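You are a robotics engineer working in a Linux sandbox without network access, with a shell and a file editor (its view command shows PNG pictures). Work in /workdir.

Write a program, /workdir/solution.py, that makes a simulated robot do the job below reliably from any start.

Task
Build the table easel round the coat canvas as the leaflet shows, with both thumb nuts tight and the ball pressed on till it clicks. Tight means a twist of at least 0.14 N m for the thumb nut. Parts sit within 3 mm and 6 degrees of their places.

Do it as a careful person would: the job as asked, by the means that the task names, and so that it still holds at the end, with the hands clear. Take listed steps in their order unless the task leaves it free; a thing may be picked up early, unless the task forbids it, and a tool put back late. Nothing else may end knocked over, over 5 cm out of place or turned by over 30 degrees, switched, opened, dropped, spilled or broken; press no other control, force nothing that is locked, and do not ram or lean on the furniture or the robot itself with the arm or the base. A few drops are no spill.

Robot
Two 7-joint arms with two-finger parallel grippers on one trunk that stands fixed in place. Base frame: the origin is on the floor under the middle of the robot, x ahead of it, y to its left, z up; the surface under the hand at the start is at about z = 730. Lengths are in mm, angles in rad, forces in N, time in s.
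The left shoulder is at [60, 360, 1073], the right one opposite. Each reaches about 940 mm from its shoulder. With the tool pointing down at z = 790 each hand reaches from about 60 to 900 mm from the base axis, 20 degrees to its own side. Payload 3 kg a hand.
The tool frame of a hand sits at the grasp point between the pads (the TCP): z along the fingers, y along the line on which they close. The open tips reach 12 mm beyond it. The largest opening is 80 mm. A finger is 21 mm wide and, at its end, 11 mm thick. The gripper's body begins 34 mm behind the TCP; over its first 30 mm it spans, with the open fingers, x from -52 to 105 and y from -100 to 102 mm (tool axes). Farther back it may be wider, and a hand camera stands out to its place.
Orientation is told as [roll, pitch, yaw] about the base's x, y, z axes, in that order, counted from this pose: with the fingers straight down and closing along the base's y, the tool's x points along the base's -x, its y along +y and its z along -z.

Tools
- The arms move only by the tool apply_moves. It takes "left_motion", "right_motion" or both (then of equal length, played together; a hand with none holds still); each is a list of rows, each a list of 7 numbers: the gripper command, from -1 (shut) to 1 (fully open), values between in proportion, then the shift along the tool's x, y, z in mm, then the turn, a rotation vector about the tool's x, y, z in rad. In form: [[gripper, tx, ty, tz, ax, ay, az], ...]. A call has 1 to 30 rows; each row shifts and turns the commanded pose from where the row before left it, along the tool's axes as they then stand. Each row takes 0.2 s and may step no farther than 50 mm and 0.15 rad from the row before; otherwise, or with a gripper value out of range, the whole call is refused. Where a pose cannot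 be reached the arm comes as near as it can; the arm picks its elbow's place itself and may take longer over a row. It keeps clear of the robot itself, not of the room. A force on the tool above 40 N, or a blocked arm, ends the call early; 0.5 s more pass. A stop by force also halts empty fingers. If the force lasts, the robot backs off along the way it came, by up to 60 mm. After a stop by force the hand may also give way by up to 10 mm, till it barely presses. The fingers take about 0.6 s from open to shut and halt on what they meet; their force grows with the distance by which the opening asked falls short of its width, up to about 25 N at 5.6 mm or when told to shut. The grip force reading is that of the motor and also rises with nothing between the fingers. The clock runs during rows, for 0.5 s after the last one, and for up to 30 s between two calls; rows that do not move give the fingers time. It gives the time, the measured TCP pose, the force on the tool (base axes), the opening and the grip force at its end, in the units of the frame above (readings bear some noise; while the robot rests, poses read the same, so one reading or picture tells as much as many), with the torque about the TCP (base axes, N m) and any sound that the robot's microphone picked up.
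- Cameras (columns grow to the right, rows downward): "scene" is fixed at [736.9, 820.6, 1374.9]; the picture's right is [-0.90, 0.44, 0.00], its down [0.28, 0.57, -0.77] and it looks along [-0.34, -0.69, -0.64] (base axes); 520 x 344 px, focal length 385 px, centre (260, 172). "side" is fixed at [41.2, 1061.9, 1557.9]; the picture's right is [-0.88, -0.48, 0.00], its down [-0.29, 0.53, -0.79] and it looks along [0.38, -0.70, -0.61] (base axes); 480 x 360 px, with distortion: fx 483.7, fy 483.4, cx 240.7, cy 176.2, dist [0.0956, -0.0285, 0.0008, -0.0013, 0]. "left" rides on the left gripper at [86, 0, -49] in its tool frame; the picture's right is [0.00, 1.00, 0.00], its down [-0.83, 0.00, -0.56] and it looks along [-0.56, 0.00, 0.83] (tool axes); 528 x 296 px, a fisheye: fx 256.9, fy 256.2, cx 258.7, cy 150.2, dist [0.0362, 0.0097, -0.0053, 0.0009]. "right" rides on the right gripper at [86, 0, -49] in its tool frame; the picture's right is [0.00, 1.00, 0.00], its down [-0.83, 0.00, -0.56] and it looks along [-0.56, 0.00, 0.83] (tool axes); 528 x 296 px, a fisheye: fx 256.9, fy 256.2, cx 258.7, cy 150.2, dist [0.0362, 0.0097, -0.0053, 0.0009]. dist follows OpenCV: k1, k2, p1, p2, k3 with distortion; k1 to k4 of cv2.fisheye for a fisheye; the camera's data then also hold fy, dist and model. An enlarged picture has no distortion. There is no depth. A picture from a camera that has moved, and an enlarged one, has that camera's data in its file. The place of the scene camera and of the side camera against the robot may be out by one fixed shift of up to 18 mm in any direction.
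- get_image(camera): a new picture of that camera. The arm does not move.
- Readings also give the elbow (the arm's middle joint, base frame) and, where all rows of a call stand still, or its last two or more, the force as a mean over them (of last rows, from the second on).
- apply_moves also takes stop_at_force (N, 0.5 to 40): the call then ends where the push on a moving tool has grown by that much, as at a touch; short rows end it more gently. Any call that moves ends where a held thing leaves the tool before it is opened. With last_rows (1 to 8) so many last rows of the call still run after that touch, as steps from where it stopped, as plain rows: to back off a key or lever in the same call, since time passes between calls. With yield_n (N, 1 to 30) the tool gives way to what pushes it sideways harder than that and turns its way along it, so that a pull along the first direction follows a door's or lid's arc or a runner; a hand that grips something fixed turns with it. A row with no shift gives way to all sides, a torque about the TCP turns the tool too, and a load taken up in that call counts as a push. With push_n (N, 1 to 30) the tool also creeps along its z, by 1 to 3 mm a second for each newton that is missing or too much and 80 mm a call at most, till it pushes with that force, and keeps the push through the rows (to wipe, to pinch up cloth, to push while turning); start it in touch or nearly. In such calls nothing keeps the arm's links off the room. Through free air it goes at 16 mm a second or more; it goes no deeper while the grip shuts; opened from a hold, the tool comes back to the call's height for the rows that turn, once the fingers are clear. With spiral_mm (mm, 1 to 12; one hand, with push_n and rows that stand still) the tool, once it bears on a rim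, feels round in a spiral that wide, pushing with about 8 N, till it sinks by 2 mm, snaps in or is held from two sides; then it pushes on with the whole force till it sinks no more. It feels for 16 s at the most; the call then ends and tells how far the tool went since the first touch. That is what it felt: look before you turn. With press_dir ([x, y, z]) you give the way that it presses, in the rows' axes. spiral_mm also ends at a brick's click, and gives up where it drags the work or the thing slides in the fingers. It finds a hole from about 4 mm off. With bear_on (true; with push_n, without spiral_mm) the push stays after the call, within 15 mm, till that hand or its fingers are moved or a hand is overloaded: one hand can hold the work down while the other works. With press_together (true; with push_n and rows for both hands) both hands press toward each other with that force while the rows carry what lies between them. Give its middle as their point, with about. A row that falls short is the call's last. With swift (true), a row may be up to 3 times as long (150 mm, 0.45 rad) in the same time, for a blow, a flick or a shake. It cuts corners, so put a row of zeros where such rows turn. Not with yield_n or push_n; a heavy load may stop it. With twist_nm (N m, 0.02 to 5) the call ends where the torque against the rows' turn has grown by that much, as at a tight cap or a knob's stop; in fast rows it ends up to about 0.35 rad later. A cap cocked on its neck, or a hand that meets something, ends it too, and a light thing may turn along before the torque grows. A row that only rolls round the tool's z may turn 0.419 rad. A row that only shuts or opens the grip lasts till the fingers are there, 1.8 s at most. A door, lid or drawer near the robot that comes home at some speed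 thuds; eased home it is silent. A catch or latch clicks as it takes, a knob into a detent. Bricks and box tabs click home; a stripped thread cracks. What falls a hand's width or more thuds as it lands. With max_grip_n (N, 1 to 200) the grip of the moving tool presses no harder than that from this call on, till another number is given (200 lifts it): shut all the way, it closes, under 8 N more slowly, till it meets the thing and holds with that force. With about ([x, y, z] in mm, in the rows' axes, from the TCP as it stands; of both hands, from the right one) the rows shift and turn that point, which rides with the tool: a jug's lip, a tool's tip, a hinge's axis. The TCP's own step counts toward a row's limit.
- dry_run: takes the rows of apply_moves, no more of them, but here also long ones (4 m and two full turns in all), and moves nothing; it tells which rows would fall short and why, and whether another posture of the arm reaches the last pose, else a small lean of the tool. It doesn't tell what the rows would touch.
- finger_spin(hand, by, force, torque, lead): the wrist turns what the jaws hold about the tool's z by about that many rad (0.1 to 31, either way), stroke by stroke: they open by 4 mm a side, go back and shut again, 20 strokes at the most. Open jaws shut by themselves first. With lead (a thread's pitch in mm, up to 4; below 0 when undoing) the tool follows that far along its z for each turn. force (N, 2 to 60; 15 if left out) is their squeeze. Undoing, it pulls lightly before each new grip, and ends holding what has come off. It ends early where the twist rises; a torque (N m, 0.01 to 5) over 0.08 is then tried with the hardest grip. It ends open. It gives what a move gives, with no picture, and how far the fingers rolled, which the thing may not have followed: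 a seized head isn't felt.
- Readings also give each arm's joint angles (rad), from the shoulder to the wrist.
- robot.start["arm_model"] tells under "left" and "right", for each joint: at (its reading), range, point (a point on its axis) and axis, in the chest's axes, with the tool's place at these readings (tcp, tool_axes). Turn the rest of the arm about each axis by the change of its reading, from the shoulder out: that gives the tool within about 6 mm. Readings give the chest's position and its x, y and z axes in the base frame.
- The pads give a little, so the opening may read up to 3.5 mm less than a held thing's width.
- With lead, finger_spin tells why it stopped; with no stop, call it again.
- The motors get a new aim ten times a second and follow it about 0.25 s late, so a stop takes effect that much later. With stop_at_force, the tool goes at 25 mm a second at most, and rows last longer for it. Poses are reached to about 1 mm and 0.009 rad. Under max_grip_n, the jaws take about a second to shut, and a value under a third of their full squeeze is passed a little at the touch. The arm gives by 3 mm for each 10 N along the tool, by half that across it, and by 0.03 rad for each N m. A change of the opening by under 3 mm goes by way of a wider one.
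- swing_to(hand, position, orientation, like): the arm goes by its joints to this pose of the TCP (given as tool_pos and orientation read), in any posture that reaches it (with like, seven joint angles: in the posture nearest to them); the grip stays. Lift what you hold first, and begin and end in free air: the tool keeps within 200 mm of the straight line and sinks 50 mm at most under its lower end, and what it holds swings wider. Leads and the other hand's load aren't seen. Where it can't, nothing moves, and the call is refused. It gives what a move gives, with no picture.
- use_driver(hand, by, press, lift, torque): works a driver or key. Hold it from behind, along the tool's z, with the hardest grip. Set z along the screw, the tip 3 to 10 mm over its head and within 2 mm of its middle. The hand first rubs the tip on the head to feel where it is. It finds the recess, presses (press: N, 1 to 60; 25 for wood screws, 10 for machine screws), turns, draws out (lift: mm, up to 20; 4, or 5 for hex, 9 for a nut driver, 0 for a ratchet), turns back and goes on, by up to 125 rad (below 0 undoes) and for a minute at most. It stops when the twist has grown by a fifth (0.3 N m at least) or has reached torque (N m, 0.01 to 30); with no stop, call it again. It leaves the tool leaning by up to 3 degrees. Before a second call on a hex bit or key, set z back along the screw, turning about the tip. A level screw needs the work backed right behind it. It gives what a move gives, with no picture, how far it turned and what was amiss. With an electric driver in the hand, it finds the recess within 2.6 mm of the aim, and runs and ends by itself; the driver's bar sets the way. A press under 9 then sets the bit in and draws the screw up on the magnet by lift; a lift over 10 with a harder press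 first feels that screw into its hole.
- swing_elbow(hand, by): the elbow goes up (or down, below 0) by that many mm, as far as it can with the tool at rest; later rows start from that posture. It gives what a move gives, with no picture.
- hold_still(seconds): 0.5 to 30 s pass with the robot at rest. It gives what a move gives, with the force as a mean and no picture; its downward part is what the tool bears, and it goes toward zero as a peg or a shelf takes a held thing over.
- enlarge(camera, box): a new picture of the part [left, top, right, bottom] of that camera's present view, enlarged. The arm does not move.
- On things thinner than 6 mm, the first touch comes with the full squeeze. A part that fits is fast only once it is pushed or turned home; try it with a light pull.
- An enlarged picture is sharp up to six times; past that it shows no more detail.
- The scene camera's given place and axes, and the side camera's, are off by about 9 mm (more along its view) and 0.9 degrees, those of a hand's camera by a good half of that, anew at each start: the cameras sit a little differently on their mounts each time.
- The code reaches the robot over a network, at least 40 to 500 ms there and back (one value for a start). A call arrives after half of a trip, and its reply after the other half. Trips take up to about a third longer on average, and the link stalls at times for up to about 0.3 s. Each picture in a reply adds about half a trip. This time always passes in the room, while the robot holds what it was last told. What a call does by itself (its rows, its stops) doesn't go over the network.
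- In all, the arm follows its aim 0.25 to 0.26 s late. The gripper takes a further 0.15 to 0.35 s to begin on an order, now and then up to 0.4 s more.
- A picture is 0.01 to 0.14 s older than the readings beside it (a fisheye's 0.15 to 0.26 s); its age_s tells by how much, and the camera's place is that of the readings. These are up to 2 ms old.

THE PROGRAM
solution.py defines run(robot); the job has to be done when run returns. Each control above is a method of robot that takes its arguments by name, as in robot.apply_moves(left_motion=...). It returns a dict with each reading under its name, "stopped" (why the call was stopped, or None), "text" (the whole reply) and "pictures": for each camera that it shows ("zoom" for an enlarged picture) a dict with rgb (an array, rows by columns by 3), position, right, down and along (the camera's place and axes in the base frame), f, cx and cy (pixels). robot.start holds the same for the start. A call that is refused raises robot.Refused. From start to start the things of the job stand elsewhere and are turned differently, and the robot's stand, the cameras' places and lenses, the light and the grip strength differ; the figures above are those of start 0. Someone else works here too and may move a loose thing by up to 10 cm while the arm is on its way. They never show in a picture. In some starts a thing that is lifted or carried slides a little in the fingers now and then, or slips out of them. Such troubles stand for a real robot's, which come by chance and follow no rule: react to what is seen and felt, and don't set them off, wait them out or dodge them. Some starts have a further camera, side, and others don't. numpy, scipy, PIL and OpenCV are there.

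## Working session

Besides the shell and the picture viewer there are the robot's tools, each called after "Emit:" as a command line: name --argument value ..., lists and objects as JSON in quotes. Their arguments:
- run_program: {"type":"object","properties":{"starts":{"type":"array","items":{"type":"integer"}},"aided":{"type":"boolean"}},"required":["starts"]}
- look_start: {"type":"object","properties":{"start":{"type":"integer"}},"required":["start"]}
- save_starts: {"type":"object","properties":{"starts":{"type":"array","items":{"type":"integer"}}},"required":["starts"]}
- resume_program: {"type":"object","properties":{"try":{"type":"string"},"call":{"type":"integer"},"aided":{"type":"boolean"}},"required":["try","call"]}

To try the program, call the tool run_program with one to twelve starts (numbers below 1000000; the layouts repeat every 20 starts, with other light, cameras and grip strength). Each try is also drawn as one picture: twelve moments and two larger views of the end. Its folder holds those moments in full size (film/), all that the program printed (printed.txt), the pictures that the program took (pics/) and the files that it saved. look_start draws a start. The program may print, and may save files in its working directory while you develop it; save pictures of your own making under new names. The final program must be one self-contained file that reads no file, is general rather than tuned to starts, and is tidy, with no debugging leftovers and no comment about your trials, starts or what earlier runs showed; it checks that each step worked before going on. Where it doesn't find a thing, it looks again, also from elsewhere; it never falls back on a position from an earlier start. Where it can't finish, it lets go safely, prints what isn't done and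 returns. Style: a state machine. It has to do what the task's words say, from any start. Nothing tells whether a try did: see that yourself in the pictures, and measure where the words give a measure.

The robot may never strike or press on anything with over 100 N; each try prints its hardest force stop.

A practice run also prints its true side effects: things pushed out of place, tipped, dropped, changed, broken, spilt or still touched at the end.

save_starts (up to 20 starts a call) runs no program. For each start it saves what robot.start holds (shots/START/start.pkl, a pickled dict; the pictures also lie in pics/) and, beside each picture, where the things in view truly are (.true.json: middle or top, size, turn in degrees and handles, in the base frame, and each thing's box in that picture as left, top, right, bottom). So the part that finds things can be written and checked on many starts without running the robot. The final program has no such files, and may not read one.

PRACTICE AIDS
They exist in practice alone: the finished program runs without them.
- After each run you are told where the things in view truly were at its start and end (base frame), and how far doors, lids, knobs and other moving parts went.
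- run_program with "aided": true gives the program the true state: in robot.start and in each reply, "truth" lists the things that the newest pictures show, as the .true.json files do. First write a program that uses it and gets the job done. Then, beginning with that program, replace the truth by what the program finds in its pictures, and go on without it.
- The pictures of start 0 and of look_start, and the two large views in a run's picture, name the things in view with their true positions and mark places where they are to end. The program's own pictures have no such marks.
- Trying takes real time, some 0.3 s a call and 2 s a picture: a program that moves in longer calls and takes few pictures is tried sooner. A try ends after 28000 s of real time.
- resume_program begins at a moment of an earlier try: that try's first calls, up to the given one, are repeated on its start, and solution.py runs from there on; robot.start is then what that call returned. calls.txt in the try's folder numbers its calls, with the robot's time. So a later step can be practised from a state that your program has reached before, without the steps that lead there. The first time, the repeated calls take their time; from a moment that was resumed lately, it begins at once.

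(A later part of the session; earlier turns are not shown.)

```bash
cd /workdir; cat src/f_search.py src/g_scout.py
```

```text
# ---------------------------------------------------------------------------
# Finding things: by colour and outline first, then by their edges
# ---------------------------------------------------------------------------

MATERIAL = {'box': 'walnut', 'upright': 'beech', 'ledge': 'beech', 'rail': 'beech', 'mast': 'beech',
            'drawer': 'beech', 'clamp': 'walnut', 'ball': 'walnut', 'peg': 'brass', 'nut': 'brass',
            'pot': 'blue', 'brush': 'red'}
# Hue range (degrees in the plane of log red/green and log green/blue) and least saturation.
HUES = {'beech': (28, 78, 0.09), 'walnut': (2, 52, 0.10), 'brass': (60, 135, 0.17), 'blue': (195, 275, 0.13),
        'red': (-25, 60, 0.15)}
MAT_TINT = np.array([-0.30, 0.03, -0.78])      # the mat against the table: two hues and brightness
# The directions, in its own axes, that may point up when a part lies about.
RESTS = {'box': [Z], 'upright': [Y], 'ledge': [Z, -Z, X, -X], 'rail': [Z, -Z, X], 'mast': [X, Y],
         'drawer': [Z, -Z, Y, -Y], 'clamp': [Z - 0.14 * X, 0.15 * X - Z, X, -X, Y, -Y],
         'ball': [Z, -Z, X, X + Z, X - Z], 'peg': [Z, -Z, X], 'nut': [Z, -Z, X, X + Z],
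         'pot': [Z, -Z, X, 2 * Z + X], 'brush': [Z]}
ROUND = {'peg': Z, 'nut': Z, 'ball': Z, 'pot': Z, 'brush': Y}


def ramp(values, low, high):
    return np.clip((values - low) / (high - low), 0, 1)


def tints(view):
    log = np.log(cv2.GaussianBlur(view.rgb.astype(np.float32), (0, 0), 0.8) + 6)
    return np.dstack([log[..., 0] - log[..., 1], log[..., 1] - log[..., 2], log.mean(2)])


def pixel_grid(view, step=1):
    return np.dstack(np.meshgrid(*[np.arange(0, n, step) for n in view.size])).astype(float)


def paint(view, mask, shape, pose, corner=(0, 0)):
    """Mark a shape's outline in a mask whose first pixel is the view's pixel `corner`."""
    for vertices in shape.solids:
        world = apply(pose, vertices)
        if ((world - view.eye) @ view.pose[:3, 2] > 2).any():
            pixels = np.clip(view.project(world) - corner, -2e4, 2e4)
            cv2.fillConvexPoly(mask, cv2.convexHull(np.round(8 * pixels).astype(np.int32)), 1, shift=3)
    return mask


class Colours:
    """How much each pixel of a view looks like each material, where it may show a loose part."""

    def __init__(self, world, view, known):
        self.view = view
        ground = view.at_height(pixel_grid(view, 4), world.mat.pose[2, 3] - MAT_THICKNESS)
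        table = world.on_table(ground) & ((ground - view.eye) @ view.pose[:3, 2] > 0)
        self.free = cv2.resize(table.astype(np.uint8), tuple(view.size), interpolation=cv2.INTER_NEAREST)
        for shape, pose in (*view.screens, *known):
            self.set_aside(shape, pose)
        tint = tints(view)
        on_mat = world.floor(ground) > ground[..., 2] + 1
        whites = (tint[::4, ::4] - on_mat[..., None] * MAT_TINT)[self.free[::4, ::4] > 0]
        white = np.median(whites, 0) if len(whites) > 50 else np.array([0.15, 0.12, 5.1])
        for width in (0.15, 0.08, 0.05, 0.05):
            weight = np.exp(-0.5 * (((whites - white) / (width, width, 0.5)) ** 2).sum(1))
            white = (weight @ whites + 1e-3 * white) / (weight.sum() + 1e-3)
        tint -= white
        hue, depth = np.arctan2(tint[..., 1], tint[..., 0]) / DEG, np.hypot(tint[..., 0], tint[..., 1])
        self.like = {}                     # from 0 to 255
        for material, (low, high, least) in HUES.items():
            off = np.abs(hue - (low + high) / 2)
            likely = ramp(np.minimum(off, np.abs(360 - off)) - (high - low) / 2, 6, -6) * ramp(depth / least, 0.6, 1.4)
            if material == 'walnut':
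                likely *= ramp(tint[..., 2], 0.0, -0.25)
            self.like[material] = (255 * likely).astype(np.uint8)

    def set_aside(self, shape, pose):
        taken = paint(self.view, np.zeros_like(self.free), shape, pose)
        self.free &= 1 - cv2.dilate(taken, np.ones((5, 5), np.uint8))

    def cover(self, kind, pose):
        """Area and colour share (mm^2) within a part's outline, and in a band round it."""
        view, shape = self.view, SHAPES[kind]
        scale = view.scale(apply(pose, shape.centre))
        band, pixels = int(max(3, 4 * scale)), view.project(apply(pose, shape.vertices))
        low = np.clip(pixels.min(0) - band - 2, 0, view.size).astype(int)
        high = np.clip(pixels.max(0) + band + 3, 0, view.size).astype(int)
        if (high <= low).any():
            return np.zeros(4)
        window = np.s_[low[1]:high[1], low[0]:high[0]]
        free, likely = self.free[window] > 0, self.like[MATERIAL[kind]][window] / 255
        if kind in ('drawer', 'box'):
            likely = np.maximum(likely, self.like['brass'][window] / 255)
        outside = 1 - paint(view, np.zeros(free.shape, np.uint8), shape, pose, low)
        away = cv2.distanceTransform(outside, cv2.DIST_L2, 3)
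        inside, round_it = free & (away == 0), free & (away > 1.1) & (away <= band + 1)
        return np.array([inside.sum(), likely[inside].sum(), round_it.sum(), likely[round_it].sum()]) / scale ** 2


def colour_match(kind, pose, colours):
    """Near 1 where the part's colour fills its outline and ends there."""
    area, filled, band, spilt = sum(c.cover(kind, pose) for c in colours)
    return filled / (area + 30) - spilt / (band + 30)


def plan_view(colours, material, points):
    """How much the material shows at a sheet of points, over all views."""
    total, weights = 0, 0.05
    for c in colours:
        pixels = c.view.project_sheet(points)
        steep = unit(c.view.eye - points[::4, ::4])[..., 2].astype(np.float32)
        weight = sample(c.free, pixels) * c.view.contains(pixels) * cv2.resize(steep ** 4, points.shape[1::-1])
        total, weights = total + weight * sample(c.like[material], pixels) / 255, weights + weight
    return (total / weights).astype(np.float32)


def grid_step(kind):
    return 4.0 if SHAPES[kind].radius > 45 else 2.5


@functools.lru_cache(maxsize=None)
def footprints(kind):
    """For each way a part can lie: its pose over its middle, that middle's height, and a template."""
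    shape, step, found = SHAPES[kind], grid_step(kind), []
    middle = shape.cloud.mean(0)
    half = int((shape.radius + 14) / step)
    lifts = (0, 8) if kind in ('upright', 'mast', 'brush') else (0,)      # these may lie on rests
    for rest, (up, lift) in enumerate(itertools.product(RESTS[kind], lifts)):
        upright = kind in ROUND and abs(unit(up) @ ROUND[kind]) > 0.99
        for yaw in np.linspace(0, 2 * np.pi, 1 if upright else 36 if shape.radius > 45 else 12, endpoint=False):
            pose = frame(R=rot(yaw * Z) @ swing(up, Z)) @ frame(-middle)
            mask = np.zeros((2 * half + 1,) * 2, np.uint8)
            for vertices in shape.solids:
                corners = np.round(8 * (apply(pose, vertices)[:, 1::-1] / step + half)).astype(np.int32)
                cv2.fillConvexPoly(mask, cv2.convexHull(corners), 1, shift=3)
            band = cv2.dilate(mask, np.ones((3, 3), np.uint8), iterations=int(8 / step)) - mask
            template = (mask / mask.sum() - band / band.sum()).astype(np.float32)
            found.append((rest, pose, lift - apply(pose, shape.vertices)[:, 2].min(), template))
    return found


def guesses(world, kind, colours, middle, half, places):
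    """Likely poses of a part within a rectangle, in lists that share one place."""
    axes = [np.arange(m - h, m + h, grid_step(kind)) for m, h in zip(middle, half)]
    ground = np.dstack([*np.meshgrid(*axes, indexing='ij'), np.zeros((len(axes[0]), len(axes[1])))])
    ground[..., 2] = cv2.dilate(world.floor(ground), np.ones((5, 5), np.uint8))
    sheets, peaks = {}, []
    for rest, pose, height, template in footprints(kind):
        lift = 4 * round(height / 4)
        if lift not in sheets:
            sheets[lift] = plan_view(colours, MATERIAL[kind], ground + lift * Z)
        scores = cv2.matchTemplate(np.pad(sheets[lift], len(template) // 2), template, cv2.TM_CCORR)
        for _ in range(places):
            i, j = np.unravel_index(scores.argmax(), scores.shape)
            peaks.append((scores[i, j], rest, shifted(pose, ground[i, j] + height * Z)))
            scores[max(i - 7, 0):i + 8, max(j - 7, 0):j + 8] = -1
    found, shape = [], SHAPES[kind]
    for score, rest, pose in sorted(peaks, key=lambda peak: -peak[0]):
        here = apply(pose, shape.centre)
        place = next((p for p in found if np.linalg.norm((p[0] - here)[:2]) < max(18, 0.4 * shape.radius)), None)
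        if not place and len(found) < places and score > 0.25:
            found.append((here, score, [(rest, pose)]))
        elif place and score > 0.65 * place[1]:
            alike = [other for r, other in place[2] if r == rest]
            if len(alike) < 4 and all(gap(other, pose)[1] > 1.0 for other in alike):
                place[2].append((rest, pose))
    return [[pose for _, pose in poses] for _, _, poses in found]


def best_views(views, point, count):
    """The views that show a point largest."""
    seen = [view for view in views if view.contains(view.project(point), 10) and not view.hidden(point[None])[0]]
    return sorted(seen, key=lambda view: -view.scale(point))[:count]


def turn_ball(pose, views):
    """The ball turned about its middle till its hole is where the views show a dark spot in a ring, if they do."""
    middle, count = apply(pose, BALL_MIDDLE * Z), 2000
    heights, spins, round_it = np.linspace(-1, 1, count), 2.39996 * np.arange(count), np.arange(8) * np.pi / 4
    outs = np.column_stack([np.sqrt(1 - heights ** 2) * np.cos(spins), np.sqrt(1 - heights ** 2) * np.sin(spins), heights])
    across = unit(np.cross(outs, (0.6, 0.8, 0.01)))
    ring = np.cos(round_it)[:, None] * across[:, None] + np.sin(round_it)[:, None] * np.cross(outs, across)[:, None]
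    mouths, scores = middle + BALL_MIDDLE * outs, np.zeros(count)
    for view in views:
        hole, collar = (sample(tints(view)[..., 2], view.project(mouths[:, None] + r * ring)) for r in (2.2, 5.6))
        seen = (outs @ unit(view.eye - middle) > 0.35) & view.contains(view.project(mouths)) & ~view.hidden(mouths + outs)
        scores += seen * (collar.min(1) - hole.max(1))
    note('hole', scores.max(), outs[scores.argmax()])  # dev
    if scores.max() < 0.5:
        return pose
    return nudge(pose, middle, np.r_[0, 0, 0, rotvec(swing(-pose[:3, 2], outs[scores.argmax()]))])


def lookalikes(kind, pose, views):
    """The pose, and others in which the part would show much the same outline."""
    shape = SHAPES[kind]
    if kind == 'ball':
        return [pose, turn_ball(pose, views)]
    middle = frame(np.median(shape.cloud, 0) if kind == 'drawer' else shape.cloud.mean(0))
    turns = [np.pi * X] if kind in ROUND else [np.pi * X, np.pi * Y, np.pi * Z]
    turns += [np.pi / 2 * Z, -np.pi / 2 * Z] * (kind in ('clamp', 'upright'))
    poses = [pose] + [pose @ middle @ turn(vector) @ inv(middle) for vector in turns]
    length = np.eye(3)[np.ptp(shape.vertices, axis=0).argmax()]
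    return poses + [pose @ frame(d * length) for d in (-6, 6) if shape.radius > 45]


def identify(world, kind, poses, colours, others):
    """Fit each guess of how a part lies; gives the best one's score and pose."""
    shape = SHAPES[kind]
    views = best_views([c.view for c in colours], apply(poses[0], shape.centre), 4)
    others = [(s, T) for s, T in others
              if any(screened(view.eye, apply(poses[0], shape.vertices), [(s, T)]).any() for view in views)]

    def rating(pose):
        share, count = agreement(shape, pose, views, others)
        lift = world.lift(shape, pose)
        return share + colour_match(kind, pose, colours) - 0.05 * max(-lift - 2, lift - 10, 0), share * count

    def ranked(poses, reaches):
        poses = [fit(shape, pose, views, reaches, (6, 6, 5, 0.2, 0.2, 0.25), others) for pose in poses]
        scores, supports = np.array([rating(pose) for pose in poses]).T
        return [(scores[i] / 2, poses[i]) for i in np.argsort(-scores - 0.6 * supports / (supports.max() + 1))]

    poses = [pose for _, pose in ranked(poses, (6, 4, 3, 2, 1.5))]
    poses = [pose for _, pose in ranked(lookalikes(kind, poses[0], views) + poses[1:3], (3, 2, 1.5, 1))]
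    return ranked(poses[:2], (1.5, 1, 0.7, 0.7))[0]


def find_parts(world, kinds, views, known, middle, half, hint=None):
    """Look for parts of the listed kinds within a rectangle; gives (kind, pose) of those found.

    known lists the solids that are accounted for; hint is a thing as it was last seen.
    Large parts are settled first.
    """
    known, found = list(known), []
    colours = [Colours(world, view, known) for view in views]
    for group in (('box',), ('drawer', 'ledge'), ('rail', 'upright'), ('mast', 'clamp', 'pot'),
                  ('brush',), ('nut', 'peg', 'ball')):
        wanted, rated = [kind for kind in kinds if kind in group], []
        for kind in set(wanted):
            places = 1 + sum(MATERIAL[other] == MATERIAL[kind] for other in wanted)
            starts = guesses(world, kind, colours, middle, half, places)
            if hint and hint.kind == kind:
                starts = [[hint.pose, *poses] for poses in starts[:1]] + starts[1:] or [[hint.pose]]
            for poses in starts:
                rated.append((*identify(world, kind, poses, colours, known), kind))
        for score, pose, kind in sorted(rated, key=lambda entry: -entry[0]):
            if kind in wanted and score > 0.5 and colour_match(kind, pose, colours) > 0.35:
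                wanted.remove(kind)
                found.append((kind, pose))
                known.append((SHAPES[kind], pose))
                for c in colours:
                    c.set_aside(SHAPES[kind], pose)
    return found


def lay_flat(world, kind, pose, views, others):
    """The nearest pose in which a part lies squarely on the table, if the pictures allow it; else its own."""
    shape, up = SHAPES[kind], pose[2, :3]
    rests = [*unit(RESTS[kind]), *np.eye(3), *-np.eye(3)]
    if kind in ROUND:
        rests = [ROUND[kind], -ROUND[kind], unit(up * (1 - ROUND[kind]))]
    rest = max(rests, key=lambda rest: rest @ up)
    if rest @ up < (0.85 if kind == 'ball' else 0.97):
        return pose
    flat = nudge(pose, apply(pose, shape.centre), np.r_[0, 0, 0, rotvec(swing(pose[:3, :3] @ rest, Z))])
    lift = world.lift(shape, flat)
    flat = fit(shape, shifted(flat, -lift * (lift < 4) * Z), views, (1.5, 1, 0.7),
               (3, 3, 0.2 if lift < 4 else 2, 0.001, 0.001, 0.1), others)
    shares = [agreement(shape, T, views, others, 0.8)[0] for T in (flat, pose)]
    note('lay flat', kind, np.degrees(np.arccos(min(rest @ up, 1))), lift, tuple(shares))  # dev
    return flat if shares[0] > shares[1] - 0.04 else pose


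def find_mat(views):
    """The pose of the one large green rectangle on the table, or None."""
    step = 6.0
    axes = np.arange(0, 1300, step), np.arange(-900, 900, step)
    ground = np.dstack([*np.meshgrid(*axes, indexing='ij'), np.full((len(axes[0]), len(axes[1])), TABLE_HEIGHT)])
< truncated lines 273-274 >
...   for view in views:
        pixels = view.project_sheet(ground)
        free = np.zeros(view.rgb.shape[:2], np.uint8)
        for shape, pose in view.screens:
            paint(view, free, shape, pose)
        weight = view.contains(pixels) * (1.0 - sample(free, pixels))
        tint = sample(tints(view), pixels)
        tint -= np.median(tint[weight > 0], 0)
        total, weights = total + weight * ramp(tint[..., 0], -0.12, -0.24) * (tint[..., 2] < 0), weights + weight
    green, best = (total / weights).astype(np.float32), (0.3, None)
    square = np.dstack(np.meshgrid(*[np.arange(-72, 73) * step] * 2, indexing='ij'))
    for yaw in np.arange(-88, 90, 2) * DEG:
        out = (np.abs(square @ rot(yaw * Z)[:2, :2]) - MAT_HALF).max(2)
        inner, outer = (out < 0) & (out > -25), (out > 0) & (out < 25)
        scores = cv2.filter2D(green, -1, (inner / inner.sum() - outer / outer.sum()).astype(np.float32))
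        if scores.max() > best[0]:
            place = ground[np.unravel_index(scores.argmax(), scores.shape)]
            best = scores.max(), frame(place + MAT_THICKNESS * Z, rot(yaw * Z))
    return best[1]


def face_points(x, *patches):
    """Points on an upright face, for patches given as (y values, z values)."""
    return np.array([(x, y, z) for ys, zs in patches for y in ys for z in zs], float)


# The dark and the blank places of the two printed things.
PRINTS = {
    'leaflet': (apply(PAGE, face_points(0, ((-148, -120, -92), (30, 55, 78)), ((142, 160, 178), (220,)),
                                        ((22, 40, 55), (32,)), ((40,), (55, 70)), ((-80,), (147,)))),
                apply(PAGE, face_points(0, ((-170, -70), (30, 55, 78)), ((142, 160, 178), (197, 250)),
                                        ((0, 80), (32, 70)), ((-108, -52), (147,))))),
    'canvas': (face_points(-8, ((-16, 0, 16), (25, 45, 62)), ((-9, 9), (92, 104))),
               face_points(-8, ((-43, 43), (25, 50, 75, 130)), ((-28, 28), (135,))))}


def find_print(kind, views, around, reach, others=()):
    """The pose of a printed thing that stands within reach (x, y, yaw) of a pose, and its edges' score."""
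    dark, blank = PRINTS[kind]
    signs = np.r_[np.full(len(dark), -1 / len(dark)), np.full(len(blank), 1 / len(blank))]
    shifts = np.array(list(itertools.product(*[np.arange(-r, r + 1, 6.0) for r in reach[:2]], [0])))
    lights = [cv2.GaussianBlur(tints(view)[..., 2], (0, 0), 2.0) for view in views]
    rated = []
    for yaw in np.arange(-reach[2], reach[2] + 1, 3) * DEG:
        points = apply(around, shifts[:, None] + np.vstack([dark, blank]) @ rot(yaw * Z).T)
        scores = 0
        for view, light in zip(views, lights):
            pixels = view.project_sheet(points)
            seen, values = view.contains(pixels), sample(light, pixels)
            mean = (values * seen).sum(1, keepdims=True) / (seen.sum(1, keepdims=True) + 1e-6)
            scores = scores + (np.clip(values - mean, -0.4, 0.4) * seen) @ signs
        rated.append((scores.max(), around @ frame(shifts[scores.argmax()], rot(yaw * Z))))
    shape, fitted = SHAPES[kind], []
    for _, pose in sorted(rated, key=lambda entry: -entry[0])[:3]:
        pose = fit(shape, pose, views, (8, 6, 4, 3, 2, 1.5, 1), (10, 10, 1, 0.002, 0.002, 0.1), others)
        fitted.append((agreement(shape, pose, views, others, 1.0)[0], pose))
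    return max(fitted, key=lambda entry: entry[0])
# ---------------------------------------------------------------------------
# Looking about with the hands' cameras
# ---------------------------------------------------------------------------

LOOSE = ('upright', 'upright', 'peg', 'peg', 'ledge', 'rail', 'nut', 'nut', 'mast', 'clamp', 'ball',
         'drawer', 'pot', 'brush')
CANVAS_STAND = frame((130, -275, 0))                   # on the mat
# Where the cameras stand over the mat, for each hand.
STATIONS = (((-240, 170), (-10, 170), (-130, -40)), ((-240, -300), (-10, -310), (-130, -140)))


def direction(azimuth, elevation):
    """From a thing toward a viewer; azimuth 0 is the robot's side of it (degrees)."""
    a, e = azimuth * DEG, elevation * DEG
    return np.array([-np.cos(a) * np.cos(e), np.sin(a) * np.cos(e), np.sin(e)])


def outline_points(thing):
    return apply(thing.pose, thing.shape.cloud[::1 + len(thing.shape.cloud) // 40])


class Scout:
    """Finds the things on the table and keeps their poses up to date."""

    def __init__(self, rig, world):
        self.rig, self.world = rig, world
        self.box = None
        self.sweeps = 0

    def take_turn(self, arm):
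        """Send the other arm out of the way."""
        park(self.world, self.rig.other(arm))
        return arm

    def nearer_arm(self, point):
        return min(self.rig.arms, key=lambda arm: np.linalg.norm(arm.chain.points[1] - point))

    def first_look(self):
        """Find the mat from high up."""
        world, views = self.world, []
        for arm in self.rig.arms:
            arm.move(shifted(arm.pose, 60 * Z), pace=20)
        for ahead, aside in ((400, 260), (500, 340), (300, 200)):
            for arm in self.rig.arms[::-1]:
                travel(world, arm, frame((ahead, 0, TABLE_HEIGHT + 500) + aside * arm.outward, TOOL_DOWN)
                       @ turn(0.1 * Y))
            for arm, y in itertools.product(self.rig.arms, (-260, 260)):
                views.append(arm.picture(arm.pose[:3, 3] * (1, 1, 0) + (220, y, TABLE_HEIGHT), 900))
            pose = find_mat(views)
            if pose is not None:
                world.mat = world.add('mat', pose)
                world.add('room', pose)
                return views
        raise Trouble('the work mat is not in sight')

    def sweep(self):
        """Pictures of the whole table, from other places each time."""
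        views, phase = [], 2.4 * self.sweeps
        stray = 70 * min(self.sweeps, 1) * np.array([np.cos(phase), np.sin(phase)])
        self.sweeps += 1
        for arm, stations in zip(self.rig.arms, STATIONS):
            self.take_turn(arm)
            for station in stations:
                pose = frame(apply(self.world.mat.pose, (*(station + stray), 400)) + 86 * X, TOOL_DOWN) @ turn(0.12 * Y)
                inward = unit((arm.chain.points[1] - pose[:3, 3]) * (1, 1, 0))
                choices = [shifted(pose, d * inward) for d in range(0, 400, 15)]
                pose = choices[np.argmin(np.maximum(arm.chain.solve(np.array(choices))[1], 1.0))]
                if try_travel(self.world, arm, pose):
                    views += [arm.picture(pose[:3, 3] + (50, y, -400), 470) for y in (-170, 170)]
        return views

    def table_area(self):
        return apply(self.world.mat.pose, (70, -110, 0)), (300, 560)

    def find_prints(self, views):
        """Set out the room, the leaflet and the canvas anew round the mat; tells whether they were seen."""
        world, mat = self.world, self.world.mat.pose
        canvas = self.find_canvas(views, mat @ CANVAS_STAND)
        if canvas is None:
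            return False
        world.things = [thing for thing in world.things if thing.kind not in ('room', 'leaflet', 'canvas')]
        world.add('room', mat)
        world.add('leaflet', find_print('leaflet', views, mat @ frame((240, 0, -MAT_THICKNESS)), (72, 150, 21))[1])
        world.add('canvas', canvas)
        return True

    @staticmethod
    def find_canvas(views, expected):
        for reach in ((6, 6, 0), (126, 126, 45)):
            score, pose = find_print('canvas', views, expected, reach)
            if score > 0.5:
                return pose
        return None

    def box_views(self, arm):
        """Pictures of the box from all round, which tell how the camera sits on the hand."""
        views = []
        for azimuth, elevation, distance in ((-60, 50, 270), (-75, 30, 180), (0, 30, 270), (0, 55, 160), (75, 30, 180),
                                             (60, 50, 270), (0, 84, 270)):
            wish = direction(azimuth, elevation)
            if go_and_see(self.world, arm, outline_points(self.box), distance,
                          lambda directions: 3 * np.linalg.norm(directions - wish, axis=1), but=[self.box]):
                views.append(arm.picture(self.box.centre, 290))
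        return views

    def survey(self):
        """Find everything, and calibrate the cameras on it."""
        world = self.world
        first, views = self.first_look(), []
        for _ in range(3):
            views += self.sweep()
            calibrate([world.mat], views, (16, 12, 10, 8, 6, 4, 3, 2))
            for view in first:
                view.correct()
            found = self.find_prints(views + first) and find_parts(
                world, ['box'], views + first, world.screens(), *self.table_area())
            note('fixed', p6(world.mat.pose), found and len(found), len(views))  # dev
            if found:
                break
            snap('fixed', views + first, [(SHAPES['mat'], world.mat.pose)])  # dev
        else:
            raise Trouble('the box or the canvas is not in sight')
        self.box = world.add('box', level(found[0][1]))
        for arm in self.rig.arms[::-1]:
            views += self.box_views(self.take_turn(arm))
        calibrate([world.mat, self.box], views, (10, 8, 6, 5, 4, 3, 3, 2, 2, 1.5))
        self.find_prints(views)
        self.add_found(views, *self.table_area())
        sturdy = [part for part in world.loose() if MATERIAL.get(part.kind) == 'beech']
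        calibrate([world.mat, self.box, *sturdy], views, (3, 2, 2, 1.5, 1, 1))
        self.search_blind_spots(views)

    def missing(self):
        return list((Counter(LOOSE) - Counter(thing.kind for thing in self.world.things)).elements())

    def add_found(self, views, middle, half):
        for kind, pose in find_parts(self.world, self.missing(), views, self.world.screens(), middle, half):
            self.world.add(kind, pose)

    def search_blind_spots(self, views):
        """While parts are missing, look at the places that the views show worst."""
        world, (middle, half) = self.world, self.table_area()
        spots = middle + [(x, y, 0) for x in range(-half[0], half[0], 20) for y in range(-half[1], half[1], 20)]
        reach = np.min([np.linalg.norm(spots - arm.chain.points[1], axis=1) for arm in self.rig.arms], 0)
        spots = spots[world.on_table(spots) & (reach < 900)] + 6 * Z
        spots = spots[~screened(middle + 1e5 * Z, spots, self.world.screens())]
        shown = np.linalg.norm(spots - self.box.centre, axis=1) / 400
        for _ in range(4):
            if not self.missing():
                return
            for view in views:
                seen = view.contains(view.project(spots), 10) & ~view.hidden(spots, self.world.screens())
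                shown += seen * unit(view.eye - spots)[:, 2] ** 2
            patch = np.linalg.norm(spots - spots[shown.argmin()], axis=1) < 80
            shown[patch] += 1.5
            views = self.look_round(spots[patch], 300, 260)
            self.add_found(views, spots[patch].mean(0), (130, 130))

    def look_round(self, points, size, distance, but=()):
        """Two pictures of some points, from well separated directions if the hand gets there."""
        views, middle = [], points.mean(0)
        arm = self.take_turn(self.nearer_arm(middle))

        def dislike(directions):
            cost = 0.4 * np.abs(directions[:, 2] - (0.9 if views else 0.62))
            return cost + sum(5 * np.maximum(directions @ unit(view.eye - middle) - 0.62, 0) for view in views)

        for _ in range(2):
            if go_and_see(self.world, arm, points, distance, dislike, but, elevations=(84, 68, 54, 41)):
                views.append(arm.picture(middle, size))
        return views

    def inspect(self, part):
        """Look closely at a loose part and renew its pose; gives the views, or None if it is gone."""
        radius = part.shape.radius
        views = self.look_round(outline_points(part), 2 * radius + 50, max(170, 2.6 * radius), [part])
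        if part.kind == 'canvas':
            pose = self.find_canvas(views, part.pose)
            found = [] if pose is None else [('canvas', pose)]
        else:
            kinds = ['peg', 'nut'] if MATERIAL[part.kind] == 'brass' else [part.kind]
            others = self.world.screens(part)
            found = [(kind, lay_flat(self.world, kind, pose, views, others)) for kind, pose in
                     find_parts(self.world, kinds, views, others, part.centre, (radius + 30,) * 2, part)]
        if not found:
            return None
        before = part.centre
        part.kind, part.pose = found[0]
        for near in self.world.loose():
            if 0 < np.linalg.norm(near.centre - part.centre) < radius + near.shape.radius + 30:
                near.pose = fit(near.shape, near.pose, views, (3, 2, 1.5, 1), (1.5, 1.5, 0.3, 0.003, 0.003, 0.02),
                                self.world.screens(near))
        return views if np.linalg.norm(part.centre - before) < 15 else self.inspect(part)

    def take_stock(self):
        """Forget where the loose parts were, and find them all anew."""
        views = self.sweep()
        self.world.things = [thing for thing in self.world.things if thing.built_in or thing.kind == 'canvas']
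        self.add_found(views, *self.table_area())
        self.search_blind_spots(views)

    def look_for(self, part):
        """Forget where a part was, and search round that place."""
        self.world.things.remove(part)
        middle = np.r_[part.centre[:2], self.world.floor(part.centre)]
        patch = middle + [(x, y, 10) for x in range(-90, 91, 45) for y in range(-90, 91, 45)]
        self.add_found(self.look_round(patch, 420, 330), middle, (190, 190))

    def find_box(self):
        """The box's pose, searched for round its last place."""
        middle = self.box.pose[:3, 3]
        patch = middle + [(x, y, 30) for x in (-130, 0, 130) for y in (-130, 0, 130)]
        views = self.look_round(patch, 560, 420, self.world.standing())
        others = [(part.shape, part.pose) for part in self.world.loose()]
        for _, pose in find_parts(self.world, ['box'], views, others, middle, (220, 220), self.box):
            return level(shifted(pose, (middle[2] - pose[2, 3]) * Z))
        raise Trouble('the box is not in sight')

    def find(self, kind, near):
        """A loose part of a kind, freshly seen, with the views of it."""
        swept = False
        for _ in range(6):
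            parts = [part for part in self.world.loose() if part.kind == kind]
            if parts:
                part = min(parts, key=lambda part: np.linalg.norm(part.centre - near))
                views = self.inspect(part)
                if not views:
                    self.look_for(part)
                elif part.kind == kind:
                    return part, views
            elif not swept:
                swept = True
                self.take_stock()
        raise Trouble(f'no {kind} is in sight')
```

```bash
cd /workdir; cat src/i_steps.py src/j_handling.py
```

```text
# ---------------------------------------------------------------------------
# The leaflet's steps, and the easel as it grows
# ---------------------------------------------------------------------------

SOCKET_DEPTH, MAST_DEPTH = 19.4, 13.0
LEDGE_LEVEL = PEG_HOLE + 6.35
RAIL_TOP = SHOULDER + 18
HOVER = 16.0               # how far from its hole a part waits while it is lined up


def on_easel(x, y, z, R=None):
    """A pose in the box's axes; x, y and z count along the leaning easel, from between the uprights' feet."""
    return SOCKETS @ frame((x, y, z - SOCKET_DEPTH), R)


# place: the part's pose in the box's axes; on: the earlier steps' parts that it fits to;
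# way: its offsets from that place, in its own axes, from where it enters outward.
Step = namedtuple('Step', 'name kind place on way')
SIDE_Y = {'right': -POST_Y, 'left': POST_Y}
UPRIGHTS = ['right upright', 'left upright']
STEPS = [
    *[Step(f'{side} upright', 'upright', on_easel(0, y, 0), ['box'], [SOCKET_DEPTH * Z])
      for side, y in SIDE_Y.items()],
    *[Step(f'{side} peg', 'peg', on_easel(PEG_PIN - 7, y, PEG_HOLE, swing(Z, -X)), [f'{side} upright'], [PEG_PIN * Z])
      for side, y in SIDE_Y.items()],
    Step('ledge', 'ledge', on_easel(0, 0, LEDGE_LEVEL), UPRIGHTS,
         [(SHOULDER - LEDGE_LEVEL) * Z, (STUD_TOP - LEDGE_LEVEL) * Z]),
    Step('head rail', 'rail', on_easel(0, 0, SHOULDER), UPRIGHTS, [(STUD_TOP - SHOULDER) * Z]),
    *[Step(f'{side} thumb nut', 'nut', on_easel(0, y, RAIL_TOP), [f'{side} upright'], [(STUD_TOP - RAIL_TOP) * Z])
      for side, y in SIDE_Y.items()],
    Step('mast', 'mast', on_easel(0, 0, RAIL_TOP - MAST_DEPTH), ['head rail'], [MAST_DEPTH * Z]),
    Step('canvas', 'canvas', on_easel(-22.5, 0, LEDGE_LEVEL + 12), ['ledge'], [5 * Z, 11 * Z, 11 * Z - 8 * X]),
    Step('clamp', 'clamp', on_easel(0, 0, LEDGE_LEVEL + 162), ['mast'], [27 * Z, 37 * Z]),
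    Step('ball', 'ball', on_easel(0, 0, RAIL_TOP - MAST_DEPTH + 88), ['mast'], [10 * Z]),
    Step('drawer', 'drawer', frame((-77.5, 0, SLOT_Z[0] + 0.5)), ['box'], [-118.5 * X]),
    Step('pot', 'pot', frame((*RING, DECK)), ['box'], [6.5 * Z]),
    Step('brush', 'brush', frame((CLIP_X, 24.4, DECK + 13)), ['box'], [8 * Z])]
NAMED = {step.name: step for step in STEPS}
PLACES = {'box': np.eye(4), **{step.name: step.place for step in STEPS}}

# seek: the push (N) that tells of a rim; push: the one that takes the part home (harder level pushes
# would slide the box); let_go: how far short of its place the hand may leave it;
# play: how far it may be off its place once it is in, along and about its axes.
Fit = namedtuple('Fit', 'seek push let_go play')
FITS = {'upright': Fit(6, 8, (0,), (0.4, 0.4, 0.3, 0.015, 0.025, 0.025)),
        'peg': Fit(3, 3.5, (0, 4, 8), (0.4, 0.4, 1.5, 0.04, 0.04, 0.1)),
        'ledge': Fit(2.5, 5, (53, 58, 70), (0.5, 0.5, 0.7, 0.02, 0.05, 0.03)),
        'rail': Fit(3, 5, (0,), (0.7, 0.7, 0.4, 0.02, 0.02, 0.04)),
        'nut': Fit(4, 4, (4.5,), (0.3, 0.3, 0.7, 0.02, 0.02, 0.1)),
        'mast': Fit(5, 7, (0,), (0.5, 0.5, 0.4, 0.04, 0.06, 0.04)),
        'canvas': Fit(3, 4, (0,), (1.5, 2.5, 0.5, 0.01, 0.06, 0.02)),
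        'clamp': Fit(4, 4, (0,), (0.5, 0.5, 1.5, 0.04, 0.06, 0.05)),
        'ball': Fit(5, 30, (0,), (0.3, 0.3, 0.7, 0.03, 0.03, 0.1)),
        'drawer': Fit(2.5, 3.5, (62, 75), (1.0, 0.7, 0.4, 0.01, 0.01, 0.01)),
        'pot': Fit(4, 4, (0,), (0.4, 0.4, 0.3, 0.01, 0.01, 0.1)),
        'brush': Fit(3, 3, (0, 2, 4, 6), (0.7, 2.0, 0.7, 0.01, 0.1, 0.02))}


def offsets_in(step):
    """A part's offsets from its place: where the hand may let it go, and on out to where it waits."""
    offsets = [short * unit(step.way[0]) for short in FITS[step.kind].let_go]
    stops = [offsets[-1], *step.way]
    stops.append(stops[-1] + HOVER * unit(stops[-1] - stops[-2]))
    for a, b in zip(stops, stops[1:]):
        offsets += list(np.linspace(a, b, int(np.linalg.norm(b - a) / 18) + 2)[1:])
    return offsets


class Easel:
    """The box and the parts that are built on it, by the names of their steps."""

    def __init__(self, world, box):
        self.world, self.box, self.parts = world, box, {'box': box}
        self.lost = False

    def place_on(self, name, step):
        return self.parts[name].pose @ inv(PLACES[name]) @ step.place

    def place(self, step, offset=(0, 0, 0)):
        """A part's pose at an offset from its place, going by how the parts that carry it really stand."""
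        poses = [self.place_on(name, step) @ frame(offset) for name in step.on]
        if len(poses) == 1:
            return poses[0]
        right, left = (apply(pose, y * Y) for pose, y in zip(poses, SIDE_Y.values()))
        return tool_frame((right + left) / 2, poses[0][:3, 2] + poses[1][:3, 2], left - right)

    def miss(self, step, part, point=np.zeros(3)):
        """How far a point of a part is short of its place along the way in, and its offset across that way."""
        axis = unit(step.way[0])
        offset = apply(inv(self.place(step)) @ part.pose, point) - point
        return offset @ axis, offset - (offset @ axis) * axis

    def berth(self, world, rig, step, part):
        """Where a step's part is built in."""
        return Berth(world, rig, part, [self.place(step, offset) for offset in offsets_in(step)], (10, 6),
                     len(FITS[step.kind].let_go), watched=True)

    def shuts_in(self, rig, part):
        """Whether the box or the easel will be in the way of taking a loose part up, by the time of its turn."""
        turn_of_part = max((i for i, step in enumerate(STEPS) if step.kind == part.kind), default=0)
        now, then = (self.world.without(*self.world.loose()) for _ in range(2))
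        then.things += [Thing(step.kind, self.box.pose @ step.place) for step in STEPS[:turn_of_part]]
        later = awkwardness(then, rig, part)
        return later > 3 and later > min(awkwardness(now, rig, part) + 2, HOPELESS - 1)

    def ties(self, step, part, slack=0.0):
        """What binds a part to those that carry it, if it may be short of its place by about slack."""
        play = FITS[step.kind].play + np.r_[slack * np.abs(unit(step.way[0])), 0, 0, 0]
        short = self.miss(step, part)[0] * unit(step.way[0]) * (slack > 0)
        joints = [y * Y for y in SIDE_Y.values()] if len(step.on) > 1 else [0 * Y]
        return [Tie(part, self.parts[name], inv(PLACES[name]) @ step.place @ frame(short),
                    certainty(play, part, part.pose @ frame(joint))) for name, joint in zip(step.on, joints)]

    def move_to(self, pose):
        self.lost, change = False, pose @ inv(self.box.pose)
        for part in self.parts.values():
            part.pose = change @ part.pose

    def follow_box(self, views):
        """The box can slide: move it, with all that is on it, to where the pictures show it."""
        box, others = self.box, self.world.screens(self.box)
        starts = [shifted(box.pose, offset) for offset in (0 * X, 6 * X, -6 * X, 6 * Y, -6 * Y)]
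        pose, share = best_fit(box.shape, starts, views, others, (4, 4, 0.05, 1e-4, 1e-4, 0.03), 0.08)
        count = agreement(box.shape, pose, views, others)[1]
        note('box', p6(inv(box.pose) @ pose), share, count)  # dev
        if count > 80 and share > 0.45 and (np.array(gap(pose, box.pose)) > (2.0, 0.015)).any():
            self.move_to(pose)
        if count > 200 and share < 0.35:
            self.lost = True
            raise Trouble('the box is no longer where it was')

    def measure(self, views, more=()):
        """Renew the poses of all that is built, and of the things in further ties, from the same pictures."""
        ties = [Tie(self.box, None, self.box.pose, certainty((1, 1, 0.05, 1e-4, 1e-4, 0.008))), *more]
        tied = [None, *(tie.thing for tie in more)]
        ties += [tie for step in STEPS if self.parts.get(step.name) not in tied
                 for tie in self.ties(step, self.parts[step.name])]
        adjust(ties, views, (4, 3, 2, 1.5, 1, 0.7), self.world.standing())
        note('easel', p6(self.box.pose), [p6(inv(v.given @ v.camera.offset) @ v.pose)[:3] for v in views])  # dev

    def doubtful(self, views, least):
        """The names of the built parts of whose edges the views bear out less than that share."""
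        seen = {name: agreement(part.shape, part.pose, views, self.world.screens(part), 0.7)
                for name, part in self.parts.items() if part is not self.box}
        note('shares', ' '.join(f'{name[:7]}:{share:.2f}/{count}' for name, (share, count) in seen.items() if count > 20 and share < 0.7))  # dev
        return [name for name, (share, count) in seen.items() if count >= 40 and share < least]

    def carries_others(self, name):
        return any(name in step.on for step in STEPS if step.name in self.parts)
# ---------------------------------------------------------------------------
# Taking hold, fitting in and letting go
# ---------------------------------------------------------------------------

HOPS = 16                  # how often a part is tried at a hole before it is looked at again
DIP = 3.5                  # a part has found its hole once it is this far in
CANT = 7.0                 # how much higher the second hole of the ledge or the rail is held than the first
GIVE = 0.15                # of the arm, mm for each N across the tool
NOISE = np.repeat([0.85, 0.035], 3)                    # of a change in the force and the torque
FULL_GRIP = 200.0
TIPS = {'drawer': 118.5 * X}                           # the end that goes in first, if not the origin
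SHARP = ('ledge', 'clamp')                             # no chamfer leads these onto their posts


def come_up(arm, tool):
    """Bring the open fingers straight up to a pose round a part."""
    if (arm.feel(tool @ frame(-12 * Z), 5) or arm.feel(tool, 5, pace=2.5)) and gap(arm.pose, tool)[0] > 3.5:
        raise Trouble('the fingers met something on their way')


def shut_on(arm, width, force=FULL_GRIP, slack=0.0):
    arm.set_opening(0, max_grip_n=force)
    if abs(arm.opening + 1 - width + slack / 2) > (3.5 if width > 6 else 2.8) + slack / 2:
        raise Trouble(f'the fingers shut to {arm.opening:.0f} mm on a part that is {width:.0f} mm wide')


def grasp(arm, part, tool, grip):
    come_up(arm, tool)
    shut_on(arm, grip.width, slack=grip.slack)
    note('closed', arm.opening, grip.width, p6(inv(tool) @ arm.pose), arm.force)  # dev
    arm.held, arm.width = part, grip.width - grip.slack
    arm.grasp = grip.pose @ frame(apply(inv(tool), arm.pose[:3, 3]) * (1, 0, 1))


def back_out(world, arm):
    """Draw the hand straight back till it is clear, or as far as the arm reaches."""
    space = Space(world, arm)
    poses = np.array([arm.aim @ frame(-distance * Z) for distance in (20, 40, STROKE, 80, 100, 120, 140)])
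    poses = poses[:max(np.cumprod(arm.chain.solve(poses, arm.q)[1] < 5).sum(), 1)]
    arm.move(next((pose for pose in poses[2:] if space.hand(pose, arm.opening) > 15), poses[:3][-1]))


def release(world, arm, opening):
    arm.held = None
    arm.set_opening(opening)
    note('released', arm.force, arm.opening)  # dev
    back_out(world, arm)


def get_clear(world, arm):
    """Open an idle hand that has shut on something, and take it away from what it is close to."""
    if arm.grip == -1 and arm.opening > 2:
        arm.set_opening(arm.opening + 10)
    space = Space(world, arm)
    if min(space.hand(arm.pose, arm.opening), space.height(arm.pose, arm.opening) - 15) < 12:
        back_out(world, arm)


class Insertion:
    """Feeds a held part into its place with a light touch. Each further attempt searches more widely."""

    def __init__(self, arm, easel, step, attempt):
        self.arm, self.easel, self.step, self.part = arm, easel, step, arm.held
        self.axis, self.entry = unit(step.way[0]), np.linalg.norm(step.way[0])
        self.across = swing(Z, self.axis)[:, :2]
        self.spread = 0.3 + 0.1 * min(attempt, 4)
        self.aside = np.zeros(3)                           # from where the pictures put the hole
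        self.point = TIPS.get(step.kind, np.zeros(3))      # the point of the part that is being fed
        self.pivot = None                                  # the hole that is on its upright already
        self.sag = np.eye(4)                               # the steady miss of the arm's smallest moves
        self.unloaded = None                               # force and torque just before the hole

    def straight(self, distance):
        return self.easel.place(self.step, distance * self.axis)

    def canted(self, name, distance, other):
        """The part with one hole over the named upright at a distance, and the second hole at another."""
        hole = PLACES[name][1, 3] * Y
        over = apply(self.easel.place_on(name, self.step), hole + distance * self.axis)
        cant = turn((distance - other) / (2 * hole[1]) * X)
        return frame(over, self.straight(distance)[:3, :3]) @ cant @ frame(-hole)

    def tool(self, pose):
        yaw = 0 if self.pivot is None else self.aside[0] / (self.pivot - self.point)[1]
        return pose @ frame(self.point + self.aside, rot(yaw * Z)) @ frame(-self.point) @ self.arm.grasp

    def miss(self):
        return self.easel.miss(self.step, self.part, self.point)

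    def load(self):
        return np.r_[self.arm.force, self.arm.moment]

    def bearing(self):
        """How surely the point that is being fed bears on something, in units of the readings' noise."""
        back, lever = self.straight(0)[:3, :3] @ self.axis, apply(self.part.pose, self.point) - self.arm.pose[:3, 3]
        return unit(np.r_[back, np.cross(lever / 1000, back)] / NOISE) @ ((self.load() - self.unloaded) / NOISE)

    def approach(self, way):
        """Go by the way's outer points to just before the hole."""
        for pose in way:
            if self.arm.feel(self.tool(pose), 4, pace=2.5) and self.miss()[0] > self.entry + DIP + 2:
                raise Trouble(f'the {self.step.name} met something on its way in')
            self.arm.trim()
        self.unloaded = self.load()

    def dip(self, pose_at, rim):
        """Ease the part just past the level of the rim; tells whether it met nothing, and else lifts it again."""
        arm, above = self.arm, self.tool(pose_at(rim + 1.5))
        arm.ease(above @ inv(self.sag))
        self.sag, self.unloaded = between(self.sag, inv(arm.aim) @ arm.pose, 0.6), self.load()
        arm.ease(self.tool(pose_at(rim - 2)) @ inv(self.sag))
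        note('  dip', self.bearing(), self.miss(), 'aside', self.aside, 'load', self.load() - self.unloaded, 'sag', p6(self.sag))  # dev
        if self.bearing() < 3.2:
            return True
        arm.ease(above @ inv(self.sag))
        return False

    def find_hole(self, pose_at):
        """Try the part at one spot after another, in a widening spiral, till it goes a little way in."""
        arm, rim, middle = self.arm, self.entry, self.aside
        for hop in range(HOPS):
            self.aside = middle + self.spread * np.sqrt(hop) * self.across @ (np.cos(2.4 * hop), np.sin(2.4 * hop))
            if (hop or self.step.kind in SHARP) and not self.dip(pose_at, rim):
                continue
            stopped = arm.feel(self.tool(pose_at(self.entry - DIP)), FITS[self.step.kind].seek, 0.5)
            note('  caught' if stopped else '  entered', hop, self.miss(), self.bearing())  # dev
            if self.pivot is not None and self.bearing() > 5:
                raise Trouble(f'the {self.step.name} has caught on the second upright')
            if not stopped or self.miss()[0] < self.entry - 1.7:
                return
            rim = self.miss()[0]
            arm.ease(self.tool(pose_at(rim + 1.5)))
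        raise Trouble(f'the {self.step.name} does not find its way in')

    def enter(self):
        """Find the way into the hole, or onto one upright and then the other."""
        step, before = self.step, self.entry + DIP
        way = [self.easel.place(step, offset) for offset in step.way[:0:-1]]
        if len(step.on) == 1:
            self.approach([*way, self.straight(before)])
            self.find_hole(self.straight)
            self.aside = 0.7 * self.miss()[1]
            return
        near, far = sorted(step.on, key=lambda name: abs(PLACES[name][1, 3] - self.arm.grasp[1, 3]))
        for name, pose_at in ((near, lambda distance: self.canted(near, distance, distance + CANT)),
                              (far, lambda distance: self.canted(far, distance, self.entry - DIP))):
            self.point = PLACES[name][1, 3] * Y
            self.approach([*way * (name == near), pose_at(before)])
            self.find_hole(pose_at)
            self.pivot, self.aside = self.point, self.aside / 2
        self.pivot, self.point = None, np.zeros(3)

    def feed(self, goal, pace):
        """Advance till the part is that short of its place; where it binds, it gives way and is tried again."""
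        arm, kind = self.arm, self.step.kind
        for _ in range(HOPS // 2):
            stopped, depth = arm.feel(self.tool(self.straight(goal)), FITS[kind].push, pace), self.miss()[0]
            push = self.straight(0)[:3, :3].T @ arm.force
            note('  bound' if stopped else '  fed', self.miss(), 'aside', self.aside, 'F', push, 'M', arm.moment)  # dev
            if not stopped or depth < max(goal, 0) + 1.8:
                return
            self.aside = self.aside + GIVE * self.across @ self.across.T @ push - 0.4 * X * (kind == 'clamp')
            arm.move(self.tool(self.straight(depth + 1.5)), pace=2)
        raise Trouble(f'the {self.step.name} binds on its way in')

    def drive(self, goal):
        """Go on from just inside the hole; slowly at the end."""
        if self.step.kind == 'clamp':                      # draw the loose mast forward, so the lip clears the canvas
            self.easel.parts['mast'].pose = self.easel.place(NAMED['mast']) @ turn(-DEG * Y)
        for short, pace in ((max(goal, 4), 3 if self.entry > 25 else 1.2), (goal, 0.7)):
            if self.miss()[0] > short + 2.5:
                self.feed(short, pace)

    def press(self):
        """Go on till the part bears with its whole push, wherever that is."""
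        self.arm.feel(self.tool(self.straight(-14)), FITS[self.step.kind].push, pace=0.7)
        note('  pressed', self.miss(), self.straight(0)[:3, :3].T @ self.arm.force)  # dev


# ---------------------------------------------------------------------------
# Turning a thumb nut
# ---------------------------------------------------------------------------

NUT_WIDTH, NUT_LEAD = 23.4, 1.0
NUT_TWIST = 0.21           # N m; a good margin over what counts as tight
NUT_TOUCH = 0.09           # the twist that tells of the seat
LIGHT_GRIP = 10.0          # the fingers slip at this grip before the box would turn


def plan_stroke(world, rig, nut, seat):
    """The best run of tool poses clockwise round a nut, and the option that it begins with.

    The tool leans as far as the arm's reach calls for, and still turns about the thread.
    """
    berth, best = Berth(world, rig, nut, [seat, seat @ frame(2 * Z)], (9,)), (HOPELESS, None, None)
    turns = symmetries('nut')[::-1]
    for arm, lean in itertools.product(rig.arms, np.arange(-32, 33, 8) * DEG):
        height = 3 + FINGER_TIP * np.cos(lean) + FINGER_HALF * abs(np.sin(lean))
        holds = turns @ tool_frame(height * Z, rot(lean * Y) @ -Z, Y)
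        costs, postures, _ = berth.strains(arm, holds)
        for i in np.flatnonzero(costs < 5):
            costs[i] += berth.rate(holds[i], NUT_WIDTH)[0] + HOPELESS * (berth.space.links(postures[i], arm) < 20)
        for first, count in itertools.product(range(len(turns)), range(4, 14)):
            run = np.arange(first, first + count) % len(turns)
            cost = costs[run].max() + 10 / count + 2 * abs(lean)
            if cost < best[0] and np.abs(np.diff(postures[run], axis=0)).max() < 0.7:
                rises = NUT_LEAD / len(turns) * np.arange(count)[::-1]
                stroke = [seat @ frame(rise * Z) @ hold for rise, hold in zip(rises, holds[run])]
                best = cost, stroke, Option(cost, arm, None, stroke[0], NUT_WIDTH + 9, posture=postures[first])
    if not best[1]:
        raise Trouble('the fingers cannot get at the thumb nut')
    return best[1:]


def turn_once(arm, stroke, pace, grip, twist):
    """Grip a nut, turn it along some poses, and come back open; tells whether a twist ended the turn."""
    opening = 40 * (arm.grip + 1)
    shut_on(arm, NUT_WIDTH, grip)
    before = arm.force, arm.moment  # dev
    stopped = arm.follow(stroke[1:], pace, twist_nm=twist)
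    note('  stroke', stopped, gap(stroke[0], arm.pose), 'F', before[0], arm.force, 'M', before[1], arm.moment, arm.opening)  # dev
    arm.set_opening(opening)
    arm.move(*stroke[np.argmin([gap(pose, arm.pose)[1] for pose in stroke])::-1], pace=18)
    if stopped and 'twist' not in stopped and 'torque' not in stopped:
        raise Trouble(f'the turn of the thumb nut was stopped: {stopped}')
    return bool(stopped)


def screw_down(arm, stroke, height):
    """Turn a nut, that is about that high over its seat, down its thread; tells whether it got tight."""
    for _ in range(int((height + 2) / NUT_LEAD * 24 / (len(stroke) - 1)) + 1):
        if turn_once(arm, stroke, 18, LIGHT_GRIP, NUT_TOUCH):
            if any(turn_once(arm, stroke[:4], 3.8, FULL_GRIP, NUT_TWIST) for _ in range(3)):
                return True
    return False


def unscrew(arm, stroke, turns):
    arm.move(*stroke, pace=18)
    for _ in range(int(turns * 24 / (len(stroke) - 1)) + 1):
        turn_once(arm, stroke[::-1], 10, FULL_GRIP, 2 * NUT_TWIST)
    arm.move(*stroke[::-1], pace=18)
```

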